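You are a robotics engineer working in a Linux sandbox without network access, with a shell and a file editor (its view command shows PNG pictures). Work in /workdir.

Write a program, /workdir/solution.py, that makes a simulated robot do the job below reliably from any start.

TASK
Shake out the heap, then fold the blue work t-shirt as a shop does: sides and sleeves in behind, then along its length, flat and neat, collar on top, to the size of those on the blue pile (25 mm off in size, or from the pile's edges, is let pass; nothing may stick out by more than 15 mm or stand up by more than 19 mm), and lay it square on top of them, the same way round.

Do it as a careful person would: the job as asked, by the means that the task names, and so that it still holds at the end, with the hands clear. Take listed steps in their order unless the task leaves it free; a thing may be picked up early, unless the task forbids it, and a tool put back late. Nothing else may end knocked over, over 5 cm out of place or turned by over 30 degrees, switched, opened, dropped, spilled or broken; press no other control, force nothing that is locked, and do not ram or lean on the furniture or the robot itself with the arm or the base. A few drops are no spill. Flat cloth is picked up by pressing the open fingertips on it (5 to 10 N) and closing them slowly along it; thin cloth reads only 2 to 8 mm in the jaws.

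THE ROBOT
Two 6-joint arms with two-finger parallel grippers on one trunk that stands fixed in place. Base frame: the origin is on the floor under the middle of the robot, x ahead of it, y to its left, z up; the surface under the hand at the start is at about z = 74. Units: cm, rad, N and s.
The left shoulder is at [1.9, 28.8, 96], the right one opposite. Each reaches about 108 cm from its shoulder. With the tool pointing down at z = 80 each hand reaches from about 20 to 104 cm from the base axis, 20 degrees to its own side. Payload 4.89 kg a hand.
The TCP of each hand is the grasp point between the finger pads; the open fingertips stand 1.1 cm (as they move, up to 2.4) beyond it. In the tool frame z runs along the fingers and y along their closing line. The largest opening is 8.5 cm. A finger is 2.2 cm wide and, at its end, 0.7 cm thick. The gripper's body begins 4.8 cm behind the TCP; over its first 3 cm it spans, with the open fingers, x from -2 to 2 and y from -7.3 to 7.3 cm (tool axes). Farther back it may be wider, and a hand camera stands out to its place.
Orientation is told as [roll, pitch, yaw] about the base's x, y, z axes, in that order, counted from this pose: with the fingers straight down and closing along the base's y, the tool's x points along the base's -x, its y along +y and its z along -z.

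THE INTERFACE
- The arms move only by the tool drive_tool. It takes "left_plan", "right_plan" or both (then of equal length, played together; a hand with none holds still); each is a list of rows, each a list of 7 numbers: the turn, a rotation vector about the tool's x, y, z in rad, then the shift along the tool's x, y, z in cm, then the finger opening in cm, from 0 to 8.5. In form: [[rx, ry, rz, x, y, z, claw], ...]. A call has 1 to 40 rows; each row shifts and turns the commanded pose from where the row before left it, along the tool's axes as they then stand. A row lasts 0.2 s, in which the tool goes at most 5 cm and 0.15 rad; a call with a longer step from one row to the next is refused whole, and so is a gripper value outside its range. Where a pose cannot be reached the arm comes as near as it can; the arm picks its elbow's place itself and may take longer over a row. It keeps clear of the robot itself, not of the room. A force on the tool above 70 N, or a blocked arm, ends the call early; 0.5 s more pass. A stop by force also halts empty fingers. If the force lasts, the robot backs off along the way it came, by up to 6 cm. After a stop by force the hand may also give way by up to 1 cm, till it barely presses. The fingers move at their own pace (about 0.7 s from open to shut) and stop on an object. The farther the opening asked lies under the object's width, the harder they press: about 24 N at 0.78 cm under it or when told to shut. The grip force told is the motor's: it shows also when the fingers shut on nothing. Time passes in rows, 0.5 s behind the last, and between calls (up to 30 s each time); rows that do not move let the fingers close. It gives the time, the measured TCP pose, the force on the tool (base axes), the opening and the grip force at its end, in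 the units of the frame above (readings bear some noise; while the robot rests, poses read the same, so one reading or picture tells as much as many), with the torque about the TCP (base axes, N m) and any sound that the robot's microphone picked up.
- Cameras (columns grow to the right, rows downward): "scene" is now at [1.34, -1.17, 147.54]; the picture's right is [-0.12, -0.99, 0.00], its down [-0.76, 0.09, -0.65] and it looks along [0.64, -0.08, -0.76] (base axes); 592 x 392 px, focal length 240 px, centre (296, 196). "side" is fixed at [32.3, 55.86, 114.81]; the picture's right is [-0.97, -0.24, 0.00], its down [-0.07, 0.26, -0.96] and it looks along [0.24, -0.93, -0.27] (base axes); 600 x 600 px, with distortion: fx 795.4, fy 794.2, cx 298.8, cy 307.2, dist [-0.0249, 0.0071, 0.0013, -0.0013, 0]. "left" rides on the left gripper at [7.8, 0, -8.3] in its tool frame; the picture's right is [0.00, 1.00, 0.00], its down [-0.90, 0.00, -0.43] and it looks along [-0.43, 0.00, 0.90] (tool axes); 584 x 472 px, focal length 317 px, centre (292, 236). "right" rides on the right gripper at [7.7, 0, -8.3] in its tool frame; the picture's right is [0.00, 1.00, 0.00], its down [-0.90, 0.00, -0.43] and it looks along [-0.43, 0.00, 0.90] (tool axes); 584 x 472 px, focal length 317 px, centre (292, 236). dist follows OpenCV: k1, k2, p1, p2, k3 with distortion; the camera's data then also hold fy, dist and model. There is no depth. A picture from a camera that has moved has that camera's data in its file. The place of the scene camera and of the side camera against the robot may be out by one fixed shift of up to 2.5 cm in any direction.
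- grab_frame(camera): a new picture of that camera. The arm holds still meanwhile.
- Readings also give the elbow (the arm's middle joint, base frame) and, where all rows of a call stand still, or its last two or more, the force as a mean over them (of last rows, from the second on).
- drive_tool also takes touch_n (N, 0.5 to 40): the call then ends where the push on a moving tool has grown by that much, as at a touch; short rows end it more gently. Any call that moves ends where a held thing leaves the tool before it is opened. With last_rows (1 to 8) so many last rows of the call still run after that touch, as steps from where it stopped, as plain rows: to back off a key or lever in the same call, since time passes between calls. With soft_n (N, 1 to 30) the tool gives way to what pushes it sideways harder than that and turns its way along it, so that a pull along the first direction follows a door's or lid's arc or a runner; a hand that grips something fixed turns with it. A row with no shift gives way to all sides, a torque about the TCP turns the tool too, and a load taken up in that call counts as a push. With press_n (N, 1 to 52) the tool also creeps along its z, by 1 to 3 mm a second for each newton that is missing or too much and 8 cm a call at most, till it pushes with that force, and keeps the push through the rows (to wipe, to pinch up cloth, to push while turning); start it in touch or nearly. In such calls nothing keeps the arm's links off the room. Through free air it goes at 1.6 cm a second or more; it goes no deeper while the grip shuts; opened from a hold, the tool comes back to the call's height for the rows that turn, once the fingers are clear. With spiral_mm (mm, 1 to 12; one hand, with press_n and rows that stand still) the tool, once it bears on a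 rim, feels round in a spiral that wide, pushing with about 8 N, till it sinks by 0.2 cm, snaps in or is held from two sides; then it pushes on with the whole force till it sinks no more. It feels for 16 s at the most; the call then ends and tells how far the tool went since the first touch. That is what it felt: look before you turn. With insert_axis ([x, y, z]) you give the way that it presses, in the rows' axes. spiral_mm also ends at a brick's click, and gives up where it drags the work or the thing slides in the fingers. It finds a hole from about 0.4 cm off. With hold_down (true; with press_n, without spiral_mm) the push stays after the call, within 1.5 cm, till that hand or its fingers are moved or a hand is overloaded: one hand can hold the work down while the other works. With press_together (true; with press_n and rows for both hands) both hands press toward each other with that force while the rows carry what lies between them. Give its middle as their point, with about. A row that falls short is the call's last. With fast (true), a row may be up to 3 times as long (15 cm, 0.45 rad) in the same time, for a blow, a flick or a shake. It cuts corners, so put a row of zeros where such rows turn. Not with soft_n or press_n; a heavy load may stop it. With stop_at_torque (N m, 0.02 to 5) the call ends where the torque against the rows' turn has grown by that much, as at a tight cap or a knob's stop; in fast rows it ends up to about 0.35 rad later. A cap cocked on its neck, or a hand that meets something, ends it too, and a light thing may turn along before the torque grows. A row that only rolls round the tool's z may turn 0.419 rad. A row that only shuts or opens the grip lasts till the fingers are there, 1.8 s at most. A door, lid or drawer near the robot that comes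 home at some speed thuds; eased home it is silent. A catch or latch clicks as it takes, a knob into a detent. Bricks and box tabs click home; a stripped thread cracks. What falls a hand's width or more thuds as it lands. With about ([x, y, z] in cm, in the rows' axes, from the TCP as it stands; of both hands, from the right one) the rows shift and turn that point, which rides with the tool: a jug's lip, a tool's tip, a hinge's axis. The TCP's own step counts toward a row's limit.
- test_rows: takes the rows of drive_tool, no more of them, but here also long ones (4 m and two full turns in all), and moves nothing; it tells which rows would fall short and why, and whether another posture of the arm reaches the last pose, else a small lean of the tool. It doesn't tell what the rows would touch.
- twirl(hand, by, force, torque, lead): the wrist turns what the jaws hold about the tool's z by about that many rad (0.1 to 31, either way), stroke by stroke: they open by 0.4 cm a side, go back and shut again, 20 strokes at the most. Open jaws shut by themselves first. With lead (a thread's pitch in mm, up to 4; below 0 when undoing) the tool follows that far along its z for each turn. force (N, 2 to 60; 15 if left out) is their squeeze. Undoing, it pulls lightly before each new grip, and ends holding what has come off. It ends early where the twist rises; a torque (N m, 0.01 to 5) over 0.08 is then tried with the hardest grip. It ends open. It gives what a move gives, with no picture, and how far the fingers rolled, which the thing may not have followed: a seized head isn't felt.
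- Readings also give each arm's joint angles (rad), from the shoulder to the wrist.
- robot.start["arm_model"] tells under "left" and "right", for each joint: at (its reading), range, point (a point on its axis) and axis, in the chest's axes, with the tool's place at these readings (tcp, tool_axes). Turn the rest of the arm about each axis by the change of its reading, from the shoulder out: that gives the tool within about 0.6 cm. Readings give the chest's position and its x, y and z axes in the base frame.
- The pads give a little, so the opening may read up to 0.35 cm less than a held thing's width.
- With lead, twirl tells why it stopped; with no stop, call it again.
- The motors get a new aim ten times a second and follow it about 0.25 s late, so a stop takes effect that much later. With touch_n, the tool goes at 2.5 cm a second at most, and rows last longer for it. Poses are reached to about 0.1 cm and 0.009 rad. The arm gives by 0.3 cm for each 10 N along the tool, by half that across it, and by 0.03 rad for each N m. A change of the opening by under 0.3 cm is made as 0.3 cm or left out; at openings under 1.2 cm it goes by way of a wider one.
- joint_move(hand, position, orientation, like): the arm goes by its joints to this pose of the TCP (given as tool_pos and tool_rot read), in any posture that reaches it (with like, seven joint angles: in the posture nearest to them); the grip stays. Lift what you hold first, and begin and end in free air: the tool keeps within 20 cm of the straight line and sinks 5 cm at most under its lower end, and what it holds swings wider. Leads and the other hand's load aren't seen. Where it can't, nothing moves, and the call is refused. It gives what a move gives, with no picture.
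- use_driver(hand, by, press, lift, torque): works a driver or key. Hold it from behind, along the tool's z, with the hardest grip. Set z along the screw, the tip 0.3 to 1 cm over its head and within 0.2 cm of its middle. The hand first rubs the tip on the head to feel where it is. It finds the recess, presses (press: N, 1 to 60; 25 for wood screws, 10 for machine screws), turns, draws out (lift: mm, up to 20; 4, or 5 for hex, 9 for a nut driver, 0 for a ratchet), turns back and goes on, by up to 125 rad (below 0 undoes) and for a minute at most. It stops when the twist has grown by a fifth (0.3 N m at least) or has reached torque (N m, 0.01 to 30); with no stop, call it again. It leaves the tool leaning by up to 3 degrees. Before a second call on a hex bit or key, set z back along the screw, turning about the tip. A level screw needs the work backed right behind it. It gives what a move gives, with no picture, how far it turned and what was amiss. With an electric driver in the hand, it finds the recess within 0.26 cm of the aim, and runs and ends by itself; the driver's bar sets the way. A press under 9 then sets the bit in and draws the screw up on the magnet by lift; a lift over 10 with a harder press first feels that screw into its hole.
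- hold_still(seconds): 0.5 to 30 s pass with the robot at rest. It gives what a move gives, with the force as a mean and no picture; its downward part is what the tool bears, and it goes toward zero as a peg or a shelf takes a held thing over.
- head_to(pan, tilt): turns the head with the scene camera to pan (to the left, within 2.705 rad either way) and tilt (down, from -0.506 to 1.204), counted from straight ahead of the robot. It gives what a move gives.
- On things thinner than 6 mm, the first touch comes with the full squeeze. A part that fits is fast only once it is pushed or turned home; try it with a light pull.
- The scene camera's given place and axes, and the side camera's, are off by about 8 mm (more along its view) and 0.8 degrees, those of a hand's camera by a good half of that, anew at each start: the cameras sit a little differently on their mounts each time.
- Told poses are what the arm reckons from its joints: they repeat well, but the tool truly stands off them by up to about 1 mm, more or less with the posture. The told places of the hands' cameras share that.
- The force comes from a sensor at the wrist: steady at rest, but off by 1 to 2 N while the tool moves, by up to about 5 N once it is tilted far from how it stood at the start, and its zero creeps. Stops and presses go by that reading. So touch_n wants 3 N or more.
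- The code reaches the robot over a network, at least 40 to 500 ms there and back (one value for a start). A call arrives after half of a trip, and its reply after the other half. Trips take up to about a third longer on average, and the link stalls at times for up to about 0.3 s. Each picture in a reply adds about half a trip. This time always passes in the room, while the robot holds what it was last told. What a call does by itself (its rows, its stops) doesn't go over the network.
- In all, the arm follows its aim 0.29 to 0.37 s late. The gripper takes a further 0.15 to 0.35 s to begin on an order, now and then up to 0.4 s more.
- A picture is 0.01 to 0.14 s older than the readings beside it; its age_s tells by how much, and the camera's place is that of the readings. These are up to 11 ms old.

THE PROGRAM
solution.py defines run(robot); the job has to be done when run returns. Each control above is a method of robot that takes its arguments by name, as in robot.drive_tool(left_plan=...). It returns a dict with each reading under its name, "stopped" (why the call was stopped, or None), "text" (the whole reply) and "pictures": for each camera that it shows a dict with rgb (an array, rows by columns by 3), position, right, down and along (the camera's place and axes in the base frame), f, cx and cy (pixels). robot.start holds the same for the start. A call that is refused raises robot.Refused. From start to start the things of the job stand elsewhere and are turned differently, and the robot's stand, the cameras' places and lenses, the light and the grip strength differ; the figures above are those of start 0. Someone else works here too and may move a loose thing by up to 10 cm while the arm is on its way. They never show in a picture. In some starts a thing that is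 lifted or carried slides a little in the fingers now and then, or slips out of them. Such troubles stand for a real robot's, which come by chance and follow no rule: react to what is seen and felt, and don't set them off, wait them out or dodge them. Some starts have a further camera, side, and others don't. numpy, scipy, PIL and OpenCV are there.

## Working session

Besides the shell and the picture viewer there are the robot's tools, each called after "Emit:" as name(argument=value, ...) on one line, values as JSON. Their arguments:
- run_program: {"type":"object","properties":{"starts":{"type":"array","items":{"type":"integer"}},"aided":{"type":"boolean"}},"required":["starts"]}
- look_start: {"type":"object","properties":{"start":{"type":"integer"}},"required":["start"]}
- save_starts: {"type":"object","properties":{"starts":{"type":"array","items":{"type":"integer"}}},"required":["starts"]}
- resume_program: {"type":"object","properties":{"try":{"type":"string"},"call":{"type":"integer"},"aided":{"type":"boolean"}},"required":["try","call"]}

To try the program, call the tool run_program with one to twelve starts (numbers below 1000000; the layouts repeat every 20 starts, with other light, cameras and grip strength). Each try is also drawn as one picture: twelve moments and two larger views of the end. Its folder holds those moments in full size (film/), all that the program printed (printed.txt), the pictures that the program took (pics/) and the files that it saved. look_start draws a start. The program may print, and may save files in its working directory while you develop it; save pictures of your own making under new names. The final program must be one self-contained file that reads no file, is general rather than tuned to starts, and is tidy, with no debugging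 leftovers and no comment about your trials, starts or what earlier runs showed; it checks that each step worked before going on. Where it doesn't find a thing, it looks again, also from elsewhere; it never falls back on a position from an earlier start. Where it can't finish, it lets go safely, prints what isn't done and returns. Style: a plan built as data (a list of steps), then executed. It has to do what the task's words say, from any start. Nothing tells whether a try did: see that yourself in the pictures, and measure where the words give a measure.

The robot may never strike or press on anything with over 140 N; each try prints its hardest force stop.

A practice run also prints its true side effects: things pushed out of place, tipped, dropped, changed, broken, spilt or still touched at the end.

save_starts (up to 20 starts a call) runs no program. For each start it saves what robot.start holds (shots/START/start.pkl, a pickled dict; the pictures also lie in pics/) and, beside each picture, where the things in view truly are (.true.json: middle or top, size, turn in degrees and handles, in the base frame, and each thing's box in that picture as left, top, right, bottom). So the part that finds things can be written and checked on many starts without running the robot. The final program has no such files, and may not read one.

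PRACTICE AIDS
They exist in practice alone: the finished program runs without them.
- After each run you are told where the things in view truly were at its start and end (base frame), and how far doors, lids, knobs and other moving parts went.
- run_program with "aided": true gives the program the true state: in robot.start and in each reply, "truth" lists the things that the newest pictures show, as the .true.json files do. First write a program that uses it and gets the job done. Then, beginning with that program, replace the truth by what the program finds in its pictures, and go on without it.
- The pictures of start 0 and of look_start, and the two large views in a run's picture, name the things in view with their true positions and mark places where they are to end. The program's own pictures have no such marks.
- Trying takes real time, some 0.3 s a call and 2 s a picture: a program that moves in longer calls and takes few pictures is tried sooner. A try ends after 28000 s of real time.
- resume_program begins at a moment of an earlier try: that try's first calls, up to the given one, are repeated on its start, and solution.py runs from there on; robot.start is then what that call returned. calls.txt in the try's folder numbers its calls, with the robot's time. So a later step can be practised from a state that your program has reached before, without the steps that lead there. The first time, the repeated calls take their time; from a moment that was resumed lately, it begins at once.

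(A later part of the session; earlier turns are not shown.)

```bash
cd /workdir; ls; ls runs | tail -15; wc -l src/*.py; cat mk.sh; cat tmp/top.py; cat tmp/sum.sh
```

```text
dev
log.txt
mk.sh
pics
runs
shots
solution.py
src
start0
texts.txt
tmp
022_start36
022_start38
022_start39
023_start42
023_start43
023_start46
023_start49
023_start50
023_start51
023_start52
023_start55
023_start57
023_start59
023_start63
023_start79
   299 src/a_head.py
   218 src/b_see.py
   643 src/c_job.py
  1160 src/final.py
   117 src/hooks.py
  2437 total
#!/bin/bash
# usage: mk.sh [extra python lines for practice]
cd /workdir; cat src/a_head.py src/b_see.py src/c_job.py > src/final.py; cat src/final.py src/hooks.py > solution.py; for l in "$@"; do echo "$l" >> solution.py; done
import sys,glob,os,re; sys.path.insert(0,'/workdir/tmp'); sys.path.insert(0,'/workdir/dev')
from c3 import *
def rect(r,ns,F,z,k=10,box=None):
    ps=[pic(r,n) for n in ns]; A,C=np.meshgrid(np.arange(-5,43,1/k),np.arange(-21,21,1/k),indexing='ij')
    v,ok=resample(ps,np.dstack([F.origin+np.dstack([A,C])@F.axes,A*0+z])); b=blue(v); g=v.mean(2); m=np.median(g[b])
    im=np.where(b[...,None],np.clip(128+(g-m)/m*128*2,0,255)[...,None]*[1,.95,.85],v[...,::-1]).clip(0,255).astype('u1').copy()
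    for e,c in ((0,(0,200,0)),(2.5,(0,0,220)),(-2.5,(0,0,220))):
        l=F.length; cv2.rectangle(im,(int((21-14.3-e)*k),int((5+l/2-18.6-e)*k)),(int((21+14.3+e)*k),int((5+l/2+18.6+e)*k)),c,1)
    cv2.putText(im,r[4:],(4,14),0,.5,(0,0,255),1); return im
def both(r):
    R=f'/workdir/runs/{r}/'; L=open(R+'log.txt').read(); job=Job(None); job.pile_z=77.8
    P=re.findall(r'  pile F\((\S+?),(\S+?),(\S+?)deg,(\S+?)x(\S+?)\)',L)[-1]; P=list(map(float,P)); job.pile=Frame(np.array(P[:2]),np.radians(P[2]),*P[3:]); out=[np.zeros((480,420,3),'u1')]*2
    for f in sorted(glob.glob(R+'v*_fold_length.pkl'))[-1:]:
        n=int(f.split('/')[-1][1:4]); _,c=shirt_in(job,[pic(r,n-2),pic(r,n)],75.5); F,m=collar_frame(c,np.pi); out[0]=rect(r,(n-2,n),F,75.5)
        print(r,np.round([F.length,F.width],1),'ends',np.round([far_end(F,c,x) for x in (-11,0,11)],1))
    if os.path.exists(R+'final.pkl'):
        o,a,l,w,z,n=pickle.load(open(R+'final.pkl','rb')); out[1]=rect(r,(n-2,n),Frame(o,a,l,w),z+1.8)
    return out
if __name__=='__main__':
    o=[both(r) for r in sys.argv[1:]]; mont([x[0] for x in o]+[x[1] for x in o],len(o),'/workdir/tmp/a.png',sc=min(1,4.6/len(o)))
for d in runs/$1_start*; do echo "== $d"; grep -E "VARIANT|SETBACK|CHECK|CRASH|CAP|hang |  print" $d/log.txt | cut -c1-140 | tr '\n' ';' | sed 's/  */ /g'; echo; grep -E "edges" $d/log.txt | cut -c1-200;  grep -E "crease" $d/log.txt | cut -c1-26 | tr '\n' ';'; echo; grep -E "collar" $d/log.txt | grep -v "F(7[0-9]\.[0-9],[345][0-9]" | cut -c1-220; sed -n '/STEP fold_length/,$p' $d/log.txt | grep "pic left" | cut -c1-20 | tr '\n' ' '; grep "pile F" $d/log.txt | tail -n 1; done
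```

```bash
cd /workdir; cat src/a_head.py; sed -n 1,330p src/c_job.py
```

```text
"""Shakes out a heaped t-shirt, folds it to the size of the pile beside it and lays it on that pile.

Lengths are in cm and angles in rad, in the robot's base frame. On a shirt, "along" counts from the
collar's points toward the hem and "across" from the middle line.
"""
from dataclasses import dataclass
from functools import partial
from itertools import combinations
from typing import Callable

import cv2
import numpy as np
from numpy.lib.stride_tricks import sliding_window_view
from scipy import ndimage, optimize
from scipy.spatial.transform import Rotation

HANDS = ('left', 'right')
SIDE = {'left': 1, 'right': -1}
OTHER = {'left': 'right', 'right': 'left'}
BENCH_Z = 74.0
BENCH_X = (33.0, 108.0)
BENCH_Y = (-54.0, 70.0)
FINGERTIP = 2.4                                 # beyond the TCP, with the jaws shut
EMPTY = 0.12                                    # shut jaws that read less hold nothing


class Setback(Exception):
    """A step has not come off; the message says what was seen or felt."""


def expect(condition, otherwise):
    if not condition:
        raise Setback(otherwise)


def size(v):
    return np.linalg.norm(v, axis=-1)


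def unit(v):
    return np.asarray(v, float) / max(size(v), 1e-9)


def heading(angle):
    return np.array([np.cos(angle), np.sin(angle)])


def angle_of(v):
    return float(np.arctan2(v[1], v[0]))


def left_of(v):
    return np.array([-v[1], v[0]])


def nearest_angle(angle, middle, period=2 * np.pi):
    """The angle, give or take whole periods, that is nearest to middle."""
    return (angle - middle + period / 2) % period - period / 2 + middle


@dataclass
class Frame:
    """A place and a direction on the bench, with the length and width of what lies there."""
    origin: np.ndarray
    angle: float
    length: float = 0.0
    width: float = 0.0

    @property
    def axes(self):
        return np.array([heading(self.angle), left_of(heading(self.angle))])

    @property
    def middle(self):
        return self.at(self.length / 2)

    def at(self, along, across=0.0):
        return self.origin + np.array([along, across]) @ self.axes

    def local(self, points):
        return (points - self.origin) @ self.axes.T

    def covers(self, points, margin=0.0):
        offsets = np.abs(self.local(points) - [self.length / 2, 0])
        return (offsets < np.array([self.length, self.width]) / 2 + margin).all(-1)


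# ---------------------------------------------------------------- moving

DOWN = np.diag([-1.0, 1.0, -1.0])


def tool_axes(yaw, lean):
    """Tool axes for fingers turned by yaw, then tipped toward the horizontal vector lean."""
    return (Rotation.from_rotvec([lean[1], -lean[0], 0]) * Rotation.from_rotvec([0, 0, yaw])).as_matrix() @ DOWN


def arm_base(hand):
    return np.array([6.0, 42.0 * SIDE[hand]])


def arm_plane(hand, point, lean=(0, 0)):
    """The direction of the upright plane that an arm bends in, and how far out in it the wrist is."""
    wrist = np.asarray(point[:2]) - 24.2 * np.sin(size(lean)) * unit(lean) - arm_base(hand)
    aside = np.arcsin(min(13.3 / size(wrist), 1))
    return angle_of(wrist) + SIDE[hand] * aside, size(wrist) * np.cos(aside)


def stretch(hand, point, lean):
    """The distance from shoulder to wrist that a tool pose asks of an arm (81.7 cm is a straight arm)."""
    tilt = size(lean)
    direction, radius = arm_plane(hand, point, lean)
    tipped = np.arctan2(np.sin(tilt) * unit(lean) @ heading(direction), np.cos(tilt))
    return np.hypot(radius - 10 * np.cos(tipped), point[2] - 96 + 24.2 * np.cos(tilt) - 10 * np.sin(tipped))


def lean_for(hand, point, wish=(0, 0)):
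    """The lean nearest to wish that has a point in reach and keeps the wrist off the trunk and the walls."""
    out = np.asarray(point[:2]) - arm_base(hand)
    lean = np.array(wish, float)
    lean -= unit(out) * max(lean @ unit(out) - np.arcsin(np.clip((size(out) - 34) / 24.2, 0, 1)), 0)
    aside = point[1] * SIDE[hand] - (49 if hand == 'left' else 38)
    lean[1] = SIDE[hand] * max(lean[1] * SIDE[hand], min(aside / 22, 0.8))
    if stretch(hand, point, lean) <= 78.5:
        return lean
    leans = np.linspace(lean, unit(out) * 1.2, 41)
    return leans[np.argmin([max(stretch(hand, point, lean), 78.5) for lean in leans])]


def middle_yaw(hand, point, lean):
    """The yaw at which an arm's last joint is in the middle of its range."""
    tipped = Rotation.from_rotvec([lean[1], -lean[0], 0])
    normal = np.r_[left_of(heading(arm_plane(hand, point, lean)[0])), 0]
    return angle_of(np.cross(tipped.inv().apply(normal), [0, 0, 1]))


def within_reach(hand, point):
    """The point, drawn toward the arm's base as far as it must be."""
    out = np.r_[unit(np.asarray(point[:2]) - arm_base(hand)), 0]
    for _ in range(3):
        point = point - out * max(stretch(hand, point, lean_for(hand, point)) - 80.8, 0)
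    return point


def room_for(points):
    """How much room is left with each hand at its point on the bench; below 0 if they cannot both get there."""
    lines = []
    for h in HANDS:
        lean = lean_for(h, [*points[h], BENCH_Z + 3])
        lines.append(np.linspace(arm_base(h), points[h] - 24.2 * np.sin(size(lean)) * unit(lean), 25))
    apart = size(lines[0][:, None] - lines[1][None]).min()
    return min(apart - 17, *(107 - size(points[h] - arm_base(h)) for h in HANDS))


def to(point=None, yaw=None, lean=None, claw=None, by=None):
    """One hand's aim. What is left out stays; at a new point the tool stands upright if it can."""
    return dict(point=point, yaw=yaw, lean=lean, claw=claw, by=by)


def to_tips(lean):
    """The way from the TCP to the shut fingertips."""
    return FINGERTIP * tool_axes(0, lean)[:, 2]


def tips_at(point, z, lean=(0, 0), **aim):
    """The aim that puts the shut fingertips at a point."""
    return to(np.r_[point, z] - to_tips(lean), lean=lean, **aim)


def parked(hand):
    return to([38, 46 if hand == 'left' else -38, 132], 0, claw=4)


def each(hands=HANDS, **aim):
    return {h: to(**aim) for h in hands}


class Arms:
    """Turns lists of waypoints into drive_tool rows. A waypoint is a dict: hand -> to(...), and
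    optionally 'step' (cm a row) and 'rows' (at least so many)."""

    def __init__(self, robot):
        self.robot, self.reading = robot, robot.start
        self.half_turn = {h: 0.0 for h in HANDS}
        self.mount_error = {camera: np.zeros(6) for camera in (*HANDS, 'scene')}
        self._take_stock()

    def _take_stock(self):
        """Takes the jaws' aim and the wrists' winding from the readings, as after a call that was cut short."""
        self.claw = {h: 0.0 if self.width(h) < 1.2 else min(self.width(h), 8.5) for h in HANDS}
        self.yaw = {h: middle_yaw(h, self.place(h), self.lean(h)) for h in HANDS}

    def call(self, control, **arguments):
        reply = getattr(self.robot, control)(**arguments)
        if 'left_tool_pos' in reply:
            self.reading = reply
        return reply

    def picture(self, camera):
        return balanced(self.call('grab_frame', camera=camera)['pictures'][camera])

    def place(self, hand):
        return np.array(self.reading[hand + '_tool_pos'], float)

    def axes(self, hand):
        return Rotation.from_euler('xyz', self.reading[hand + '_tool_rot']).as_matrix() @ DOWN

    def tip(self, hand):
        return self.place(hand) + FINGERTIP * self.axes(hand)[:, 2]

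    def width(self, hand):
        return self.reading[hand + '_grip_width']

    def holds(self, hand):
        return self.claw[hand] == 0 and self.width(hand) > EMPTY

    def span(self):
        return size(self.place('left') - self.place('right'))

    def lean(self, hand):
        fingers = self.axes(hand)[:, 2]
        return unit(fingers[:2]) * np.arccos(np.clip(-fingers[2], -1, 1))

    def state(self, hand):
        """x, y, z, yaw, lean x, lean y, claw."""
        lean = self.lean(hand)
        upright = Rotation.from_rotvec([-lean[1], lean[0], 0]).as_matrix() @ self.axes(hand)
        return np.r_[self.place(hand), nearest_angle(angle_of(-upright[:2, 0]), self.yaw[hand]), lean, self.claw[hand]]

    def abreast(self, middle, z, span, angle=0.0, spin=np.pi / 2, inward=0.0, **way):
        """A waypoint for both hands, side by side across angle, with the fingers tipped inward. What they
        pinch trails behind them at spin 0, hangs at a quarter turn and lies ahead of them at a half turn."""
        line = Frame(np.asarray(middle, float), angle)
        return {**way, **{h: tips_at(line.at(0, SIDE[h] * span / 2), z - FINGERTIP, -SIDE[h] * inward * line.axes[1],
                                     yaw=angle - SIDE[h] * spin + self.half_turn[h]) for h in HANDS}}

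    @staticmethod
    def _aim(hand, state, aim):
        state = state.copy()
        if aim['point'] is not None:
            state[:3], state[4:6] = aim['point'], 0
        if aim['by'] is not None:
            state[:3] += aim['by']
        for key, where in (('yaw', 3), ('lean', slice(4, 6)), ('claw', 6)):
            if aim[key] is not None:
                state[where] = aim[key]
        if aim['point'] is not None or (aim['by'] is not None and size(aim['by']) > 1):
            wish, tips = state[4:6].copy(), state[:3] + to_tips(state[4:6])
            for _ in range(3):                  # a lean that has to change turns about the fingertips
                state[:3] = within_reach(hand, tips - to_tips(state[4:6]))
                state[4:6] = lean_for(hand, state[:3], wish)
            middle = middle_yaw(hand, state[:3], state[4:6])
            state[3] = np.clip(state[3], middle - 2.95, middle + 2.95)
        return state

    def _rows(self, hand, track):
        point, axes, rows = self.place(hand), self.axes(hand), []
        for state in track:
            new = tool_axes(state[3], state[4:6])
            row = np.r_[Rotation.from_matrix(axes.T @ new).as_rotvec(), axes.T @ (state[:3] - point), state[6]]
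            rows.append(row.tolist())
            point, axes = state[:3], new
        self.yaw[hand], self.claw[hand] = track[-1][3], float(track[-1][6])
        return rows

    def withdrawn(self, hands=HANDS):
        """Waypoints that draw the hands out from under the shelf, each to its own side, and park them."""
        out = {h: [min(68 - self.place(h)[0], 0), SIDE[h] * max(10 - SIDE[h] * self.place(h)[1], 0), 2] for h in hands}
        return [{h: to(by=out[h]) for h in hands}, {h: parked(h) for h in hands}]

    def move(self, waypoints, ease=1, **options):
        """Plays the waypoints, in fast rows unless options are given. Each change of speed is spread over
        ease rows, so that what hangs does not swing. Returns whether a touch ended it."""
        step, turn = (4.0, 0.12) if options else (11.0, 0.33)
        hands = [h for h in HANDS if any(h in way for way in waypoints)]
        now = {h: self.state(h) for h in hands}
        track = {h: [now[h]] * (ease - 1) for h in hands}
        for way in waypoints:
            aim = {h: self._aim(h, now[h], way.get(h, to())) for h in hands}
            changes = np.array([aim[h] - now[h] for h in hands])
            count = max(way.get('rows', 1), *size(changes[:, :3]) / way.get('step', step), *size(changes[:, 3:6]) / turn)
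            for h in hands:
                states = np.linspace(now[h], aim[h], int(np.ceil(count - 1e-6)) + 1)[1:]
                states[:, 6] = aim[h][6]
                track[h] += list(states)
            now = aim
        track = {h: sliding_window_view(track[h] + [now[h]] * (ease - 1), ease, axis=0).mean(-1) for h in hands}
        for first in range(0, len(track[hands[0]]), 40):
            part = {h: track[h][first:first + 40] for h in hands}
            plans = {h + '_plan': self._rows(h, part[h]) for h in hands}
            stopped = self.call('drive_tool', **plans, **(options or dict(fast=True)))['stopped']
            if stopped and 'touch_n' in options:
                return True
            if stopped or not (options or all(size(self.place(h) - part[h][-1][:3]) < 4 for h in hands)):
                self._take_stock()
                raise Setback(stopped or 'a hand has fallen short of its aim')
        return False


# ---------------------------------------------------------------- handling cloth

HANG_AT, HANG_Z = np.array([46.0, -2.0]), 150.0
TUNE = dict(first=(0.8, 0.0), goal=(-0.4, -0.5), short=9.4, turn=0.025, dy=1.45, dx=-0.4)
ONE_CORNER = 0.6                                # jaws wider than this hold more than one corner
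LOFT = 0.8                                      # a freshly folded shirt looks this much larger than one on the pile
TWO_LAYERS, ALL_LAYERS = 0.3, 0.5               # jaws narrower than this hold less of a folded shirt


@dataclass
class Job:
    """What the steps know and hand on to one another."""
    arms: Arms
    pile: Frame = None
    pile_z: float = BENCH_Z + 3
    pile_print: np.ndarray = None               # along and across, on the pile
    shirt: Frame = None
    cloth: np.ndarray = None                    # where the shirt was last seen in the plan view
    corners: dict = None                        # where each hand is to take it up
    just_held: np.ndarray = None
    depth: float = 60.0                         # how far down it last hung
    by_hem: bool = False
    print_seen: bool = False
    on_pile: bool = False
    setbacks: int = 0


def shirt_in(job, pictures, z=BENCH_Z + 0.4):
    """The plan view of some pictures, and the shirt's patch in it, which is empty if they do not show it."""
    view, valid = plan_view(pictures, z)
    valid &= NEAR_BENCH & ~job.pile.covers(GRID, 2.5)
    for camera in (picture['position'] for picture in pictures):
        valid &= ~job.pile.covers(GRID + (camera[:2] - GRID) * (job.pile_z - z) / (camera[2] - z), 2)
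    return view, max(patches(blue(view) & valid), key=area, default=np.zeros_like(valid))


def survey(job, z=BENCH_Z + 0.4):
    """Looks for the shirt from over the middle of the bench and, failing that, from farther left."""
    pictures = []
    for y in (-9, 32):
        pictures += look_down(job.arms, (53, y))
        view, job.cloth = shirt_in(job, pictures, z)
        if area(job.cloth) > 150:
            return view, job.cloth
    raise Setback('the shirt is not to be seen on the bench')


def can_pinch(job, points):
    """Whether points are on the bench, in reach and clear of the pile."""
    reach = np.min([size(points - arm_base(h)) for h in HANDS], 0)
    return (points > [BENCH_X[0] + 0.5, BENCH_Y[0] + 4]).all(-1) & (reach < 106) & ~job.pile.covers(points, 4.5)


def press_and_close(arms, grips, z, opening, force):
    """Presses the open fingertips on the cloth and closes them along it; grips is hand -> (point, yaw)."""
    aside, over, near, down, nudge = {}, {}, {}, {}, {}
    for hand, (point, yaw) in grips.items():
        lean = lean_for(hand, [*point, z + 3])
        if size(lean) > 0.01:                   # both fingertips have to stay level with the bench
            radial = nearest_angle(angle_of(lean), yaw, np.pi)
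            yaw = radial + np.clip(yaw - radial, -0.8, 0.8)
            lean = heading(yaw) * (lean @ lean) / (heading(yaw) @ lean)
        tilt = size(lean)
        low = tips_at(point + unit(lean) * min(3 * tilt, 1) * 0.8 * np.cos(tilt),
                      z + 0.75 - 0.75 * (opening / 7) ** 2 * np.cos(tilt) + 1.1 * np.sin(tilt), lean)['point']
        aside[hand] = to([min(point[0], 70), SIDE[hand] * max(SIDE[hand] * point[1], 16), z + 28], yaw, claw=opening)
        over[hand], near[hand], down[hand] = (to(np.add(low, [0, 0, up]), yaw, lean, opening) for up in (11, 2, 0))
        nudge[hand] = np.r_[0.12 * heading(yaw), 0]
    arms.move([aside] * (len(grips) - 1) + [over, near, {**down, 'rows': 2}])
    closing = [opening, opening, *np.linspace(opening, 1.2, 5)[1:]]
    arms.move([{h: to(by=nudge[h] * (-1) ** k, claw=claw) for h in grips} for k, claw in enumerate(closing)]
              + [each(grips, claw=0), each(grips)], press_n=force)


def pinch(arms, grips, body, z=BENCH_Z, opening=4.0, force=7, least=EMPTY):
    """Pinches the cloth. A hand whose jaws close to less than least tries again, nearer to the point body."""
    for tries_left in (2, 1, 0):
        press_and_close(arms, grips, z, opening, force)
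        grips = {h: (point + unit(body - point), yaw) for h, (point, yaw) in grips.items() if arms.width(h) <= least}
        if not (grips and tries_left):
            break
        arms.move([each(grips, claw=opening), each(grips, by=[0, 0, 5])])
    expect(all(arms.holds(h) for h in grips), 'a pinch has caught no cloth')


def slide_and_close(arms, frame, bites, opening):
    """Slides one finger along the bench against a side edge and shuts the other finger on it.
    bites is hand -> (along, across) in frame, where the fingertips end."""
    aside, over, down, slide = {}, {}, {}, {}
    for h, bite in bites.items():
        inward, point = -np.sign(bite[1]) * frame.axes[1], frame.at(*bite)
        lean = lean_for(h, [*point, BENCH_Z + 3], 0.6 * inward)
        middle = middle_yaw(h, point, lean)
        yaw = np.clip(nearest_angle(frame.angle + np.pi, -SIDE[h] * np.pi / 2), middle - 2.9, middle + 2.9)
        lowest = min((tool_axes(yaw, lean) @ [x, y * (opening / 2 + 0.7), FINGERTIP - 1.3 * (opening / 8.5) ** 2])[2]
                     for x in (-1.1, 1.1) for y in (-1, 1))
        low = np.r_[tips_at(point - 2 * inward, 0, lean)['point'][:2], BENCH_Z + 0.15 - lowest]
        aside[h] = to([min(low[0], 70), low[1] + 16 * SIDE[h], 105], yaw, claw=opening)
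        over[h], down[h] = to(low + [*(-2 * inward), 9], yaw, lean, opening), to(low, yaw, lean, opening)
        slide[h] = np.r_[inward, 0]
    arms.move([aside, over, {**down, 'step': 3}, {}])
    strokes = [(0, opening)] + [(2 / 3, opening)] * 3 + [(0.12, claw) for claw in np.linspace(opening, 1.2, 4)[1:]] + [(0, 0)] * 2
    arms.move([{h: to(by=way * slide[h], claw=claw) for h in bites} for way, claw in strokes], press_n=3)


def slip_out(ways, opening):
    """Waypoints that open the jaws, draw them out from the cloth and lift them; ways is hand -> vector."""
    return [each(ways, claw=opening), {'rows': 3, **{h: to(by=[*way, 0.35]) for h, way in ways.items()}}, each(ways, by=[0, 0, 12])]


def scoop(arms, frame, bites, opening, least=EMPTY):
    """Takes hold of side edges. A hand whose jaws close to less than least tries again, farther in."""
    for tries_left in (1, 0):
        slide_and_close(arms, frame, bites, opening)
        bites = {h: (along, across - 0.6 * np.sign(across)) for h, (along, across) in bites.items() if arms.width(h) <= least}
        if not (bites and tries_left):
            break
        arms.move(slip_out({h: 4 * np.sign(across) * frame.axes[1] for h, (_, across) in bites.items()}, opening))
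    expect(all(arms.holds(h) for h in bites), 'a hand has missed the edge')


def pinch_pair(arms, points, body):
    """Pinches an edge with both hands, closing along the line between them; body is a point on the rest."""
    angle = angle_of(-left_of(points['left'] - points['right']))
    spin = np.pi * ((body - points['left']) @ heading(angle) > 0)
    grips = {}
    for h in HANDS:
        yaw = angle - SIDE[h] * spin
        arms.half_turn[h] = SIDE[h] * np.pi * (abs(yaw - arm_plane(h, points[h])[0]) > 3.5)
        grips[h] = points[h], yaw + arms.half_turn[h]
    pinch(arms, grips, body)


def farthest_tip(job, cloth, anchor):
    points = GRID[cloth & can_pinch(job, GRID)]
    expect(len(points), 'no tip of the shirt lies free')
    return points[np.argmax(size(points - anchor))]


def pinch_tip(job, hand, cloth, anchor):
    """Pinches the tip of the cloth that lies farthest from anchor, after a close look at it."""
    tip = farthest_tip(job, cloth, anchor)
    slant = np.clip((size(tip - arm_base(hand)) - 72) / 35, 0, 0.7)
    job.arms.move([{hand: camera_aim([tip[0] - 30 * np.tan(slant), np.clip(tip[1], -36, 47), BENCH_Z + 30], 0.26 + slant)}])
    _, close = shirt_in(job, [hand_picture(job.arms, hand)], BENCH_Z + 0.7)
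    close &= can_pinch(job, GRID)
    if area(close & (size(GRID - tip) < 11)) > 2:
        cloth, tip = close, farthest_tip(job, close & (size(GRID - tip) < 11), anchor)
    job.arms.half_turn[hand] = 0.0
    yaw = nearest_angle(angle_of(tip - anchor) + np.pi / 2, 0, np.pi)
    pinch(job.arms, {hand: (bite_at(cloth & can_pinch(job, GRID), tip, 1.8), yaw)}, GRID[cloth].mean(0), opening=4.5)


def shaking(hands):
    return [each(hands, by=[0, 0, -14]), each(hands, by=[0, 0, 14])] * 2


def hanging_view(arms, top):
    """The scene camera's view of the upright plane that the shirt hangs in. Returns it, the shirt's patch,
    and for each pixel how far down from top and how far across it lies (not a number where unseen)."""
    down, across = np.meshgrid(np.arange(12, 88, 1 / PIXELS), np.arange(-30, 19, 1 / PIXELS), indexing='ij')
    view, valid = resample([arms.picture('scene')],
                           np.dstack([np.full(down.shape, HANG_AT[0]), HANG_AT[1] + across, top - FINGERTIP - down]))
    found = [mask for mask in patches(blue(view) & valid) if down[mask].min() < 24]
    expect(found, 'the shirt does not hang from the hands')
    return view, found[0], np.where(valid, down, np.nan), across


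def trail(arms, hand):
    """Shakes the shirt from one hand and lowers it sideways, so that its lowest tip trails on the bench."""
    side, top = SIDE[hand], HANG_Z + 8
    arms.move([{hand: to(by=[0, 0, 8]), OTHER[hand]: to(by=[0, 0, 8], claw=4.5)},
               {hand: to([52, (arms.place(hand)[1] + HANG_AT[1]) / 2, 122], 0), OTHER[hand]: parked(OTHER[hand])},
               {hand: to([*HANG_AT, top])}, *shaking([hand]), {'rows': 3}])
    expect(arms.holds(hand), 'the shirt has slipped from the hand')
    _, cloth, down, _ = hanging_view(arms, top)
    start, end = (-20, 21) if hand == 'left' else (9, -32)
    z = min(BENCH_Z + np.nanmax(down[cloth]) + 7, top)
    arms.move([{hand: to([50, start, z])}, {'rows': 2},
               {hand: to([58, end, max(z - 46, BENCH_Z + 10)], lean=(0, -0.4 * side)), 'step': 7}])


def hang(job):
    """Hangs the shirt taut between the hands, shakes it, and sees how it hangs."""
    arms = job.arms
    span = np.clip(arms.span() - 3, 24, 64)
    arms.move([each(by=[0, 0, 10]), arms.abreast(HANG_AT + [9, 0], 108, span), arms.abreast(HANG_AT, HANG_Z, span)])
    arms.move([{'step': 1, **{h: to(by=[0, SIDE[h] * (82 - span) / 2, 0]) for h in HANDS}}], touch_n=3.5)
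    span = arms.span() - 1.2
    arms.move([arms.abreast(HANG_AT, HANG_Z, span), *shaking(HANDS), {'rows': 3}])
    expect(all(arms.holds(h) for h in HANDS), 'the shirt has slipped from a hand')
    view, cloth, down, across = hanging_view(arms, HANG_Z)
    shoulders = [np.nanmax(down[cloth & (np.abs(across - lane) < 2)], initial=0) for lane in (-16, 16)]
    body = (np.abs(across) < 15) & (down < 48)
    upright = abs(np.angle(rib_directions(view, cloth)[body].mean())) < 0.3
    job.depth = np.nanmax(down[cloth])
    job.by_hem = 42.5 < span < 51.5 and 58 < job.depth < 78 and min(shoulders) > 49 and cloth[body].mean() > 0.95 and upright
    job.print_seen = area(cloth & ~blue(view) & (np.abs(across) < 12)) > 8


def drag_on(arms, lane, span, short, high):
    """Waypoints that lower the hanging shirt before the bench and draw it on, the hands ending at lane's
    origin. They stay high over the bench till they are short of the end."""
    def way(x, z, **how):
        return arms.abreast(lane.at((x - lane.origin[0]) / np.cos(lane.angle)), z, span, lane.angle, **how)

    before, end = BENCH_X[0] - 6, lane.origin[0]
    return [way(before, HANG_Z, step=8), {'rows': 2}, way(before, HANG_Z - 20), way(before + 18, BENCH_Z + 22, step=8),
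            way(end - short, BENCH_Z + high, spin=0.4, step=8), way(end, BENCH_Z + 3.9, spin=0, step=5)]


def put_down(job, waypoints):
    """Plays the waypoints, lets go with both hands and notes where."""
    job.arms.move([*waypoints, each(claw=4.5), each(by=[0, 0, 12])])
    job.just_held = np.array([job.arms.place(h)[:2] for h in HANDS])
    job.arms.move(job.arms.withdrawn())


def spread(job):
    """Lays the hanging shirt out on the bench; the left hand comes down only beyond the pile."""
    span = job.arms.span()
    lane = Frame(np.array([0, max(-13, span / 2 - 42)]), 0.0)
    in_the_way = GRID[job.pile.covers(GRID) & (GRID[..., 1] < lane.origin[1] + span / 2 + 6)]
    lane.origin[0] = min(max(BENCH_X[0] + job.depth + 10, in_the_way[:, 0].max(initial=78) + 12), 101)
    put_down(job, drag_on(job.arms, lane, span, short=5, high=11))


def align_scene_camera(job):
    """Finds how the scene camera sits, so that it shows the shirt's outline where the hand's camera saw it."""
    picture = job.arms.picture('scene')
    inside = depth_in(ndimage.binary_fill_holes(blue(picture['rgb'])))
    outline = np.insert(GRID[depth_in(job.cloth) == 1][::3], 2, BENCH_Z + 0.5, axis=1)
    doubt = np.array([1.5, 1.5, 1.5, 0.015, 0.015, 0.015])

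    def misfit(error):
        pixels = project(remounted(picture, error * doubt), outline)
        return np.r_[ndimage.map_coordinates(inside, pixels[::-1], order=1, mode='nearest'), error]

    job.arms.mount_error['scene'] = optimize.least_squares(misfit, np.zeros(6), loss='soft_l1').x * doubt


def roll_in(job, side, hands):
    """Draws a turned side farther over till the scene camera shows its crease where it belongs.
    hands are those at the sleeve and at the hem. The second crease makes up for the first."""
    arms, shirt = job.arms, job.shirt
    goal = job.pile.width / 2 + np.array(TUNE['goal'])
    if side < 0:
        goal -= np.clip(np.nan_to_num(crease(shirt, job.cloth, 1) - goal), -1, 1)
    for _ in range(2):
        _, cloth = shirt_in(job, [remounted(arms.picture('scene'), arms.mount_error['scene'])], BENCH_Z + 0.7)
        slid = np.median([edge(shirt, job.cloth, along, -side) - edge(shirt, cloth, along, -side) for along in range(42, 62, 2)])
        chest, hem = np.clip(np.nan_to_num(crease(shirt, cloth, side) - np.clip(slid, -2, 2) - goal), 0, 3)
        pulls = 2 * np.array([chest, max(hem - 0.3 * chest, 0)])
        if pulls.max() < 0.6:
            return
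        arms.move([{'step': 2.5, **{h: to(by=[*(-side * pull * shirt.axes[1]), 0]) for h, pull in zip(hands, pulls)}}])


# ---------------------------------------------------------------- the pile

def see_pile(job, pictures):
    """The frame of the neat rectangle of cloth that the pictures show; once the pile is known, of one like it."""
    view, valid = plan_view(pictures, job.pile_z - 0.6)
    for mask in patches(blue(view) & valid & NEAR_BENCH):
        box, known = box_round(mask, np.pi), job.pile
        if 600 < area(mask) > 0.9 * box.length * box.width and box.length < 50:
            seen = collar_frame(mask, np.pi)[0]
            if known is None or (size(seen.middle - known.middle) < 22
                                 and max(abs(seen.length - known.length), abs(seen.width - known.width)) < 1.6):
                return seen
    return None


def over_pile(job):
    return look_down(job.arms, job.pile.middle, (0.02, 0.5))


def print_on_pile(job, pictures, z):
    """Where the print lies on the pile's top shirt, along and across."""
    view, valid = plan_view(pictures, z)
    spot = print_spot(view, valid & job.pile.covers(GRID, -4))
    expect(spot is not None, 'no print shows on top of the pile')
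    return job.pile.local(spot)


def look_at_pile(job):
    """Measures the pile anew; the last measure stands while the shirt lies on or against the pile."""
    if not job.on_pile:
        job.pile = see_pile(job, over_pile(job)) or job.pile


def calibrate(job):
    """Finds how the left hand's camera sits on its mount, from several views of the print on the pile."""
    pictures, spots = [], []
    for offset, tilt, yaw in (((0, 0, 46), 0.5, 0), ((0, 0, 46), 0.1, 0), ((0, -30, 46), 0.15, 0), ((0, -6, 24), 0.4, 0),
                              ((0, -6, 24), 0.1, -1.5), ((-12, -20, 44), -0.25, -1.5), ((6, -6, 44), 0.2, -2.6),
                              ((0, -4, 44), 0.3, -1.3)):
        job.arms.move([dict(left=camera_aim(np.r_[job.pile.middle, job.pile_z] + offset, tilt, yaw))])
        picture = job.arms.picture('left')
        picture['last_row'] = picture['cy'] + 0.2 * picture['f']
        view, valid = plan_view([picture], job.pile_z)
        spot = print_spot(view, valid & job.pile.covers(GRID, -4))
        if spot is not None and valid[size(GRID - spot) < 6.5].all():
            pictures.append(picture)
            spots.append(np.r_[spot, job.pile_z])

    def misfit(guess):
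        errors = [project(remounted(p, guess), np.r_[guess[6:], job.pile_z]) - project(p, s) for p, s in zip(pictures, spots)]
        return np.r_[np.ravel(errors) / 0.5, guess[:6] / [0.5, 0.5, 1.5, 0.008, 0.008, 0.008]]

    if len(pictures) >= 4:
        job.arms.mount_error['left'] = optimize.least_squares(misfit, np.r_[np.zeros(6), spots[0][:2]]).x[:6]


# ---------------------------------------------------------------- the steps

def find_pile(job):
    arms, job.pile = job.arms, None
    arms.call('head_to', pan=0.0, tilt=0.8)
    for y in (40, 15, -15):
        job.pile = job.pile or see_pile(job, look_down(arms, (53, y)))
    expect(job.pile, 'the pile is not to be seen')
    arms.move([dict(left=tips_at(job.pile.middle, BENCH_Z + 11, yaw=0, claw=0))])
    expect(arms.move([dict(left=to(by=[0, 0, -10]), step=1)], touch_n=3), 'the top of the pile is not to be felt')
    job.pile_z = arms.place('left')[2] - FINGERTIP
    arms.move([dict(left=to(by=[0, 0, 10], claw=4))])
    calibrate(job)


def take_first_tip(job):
```

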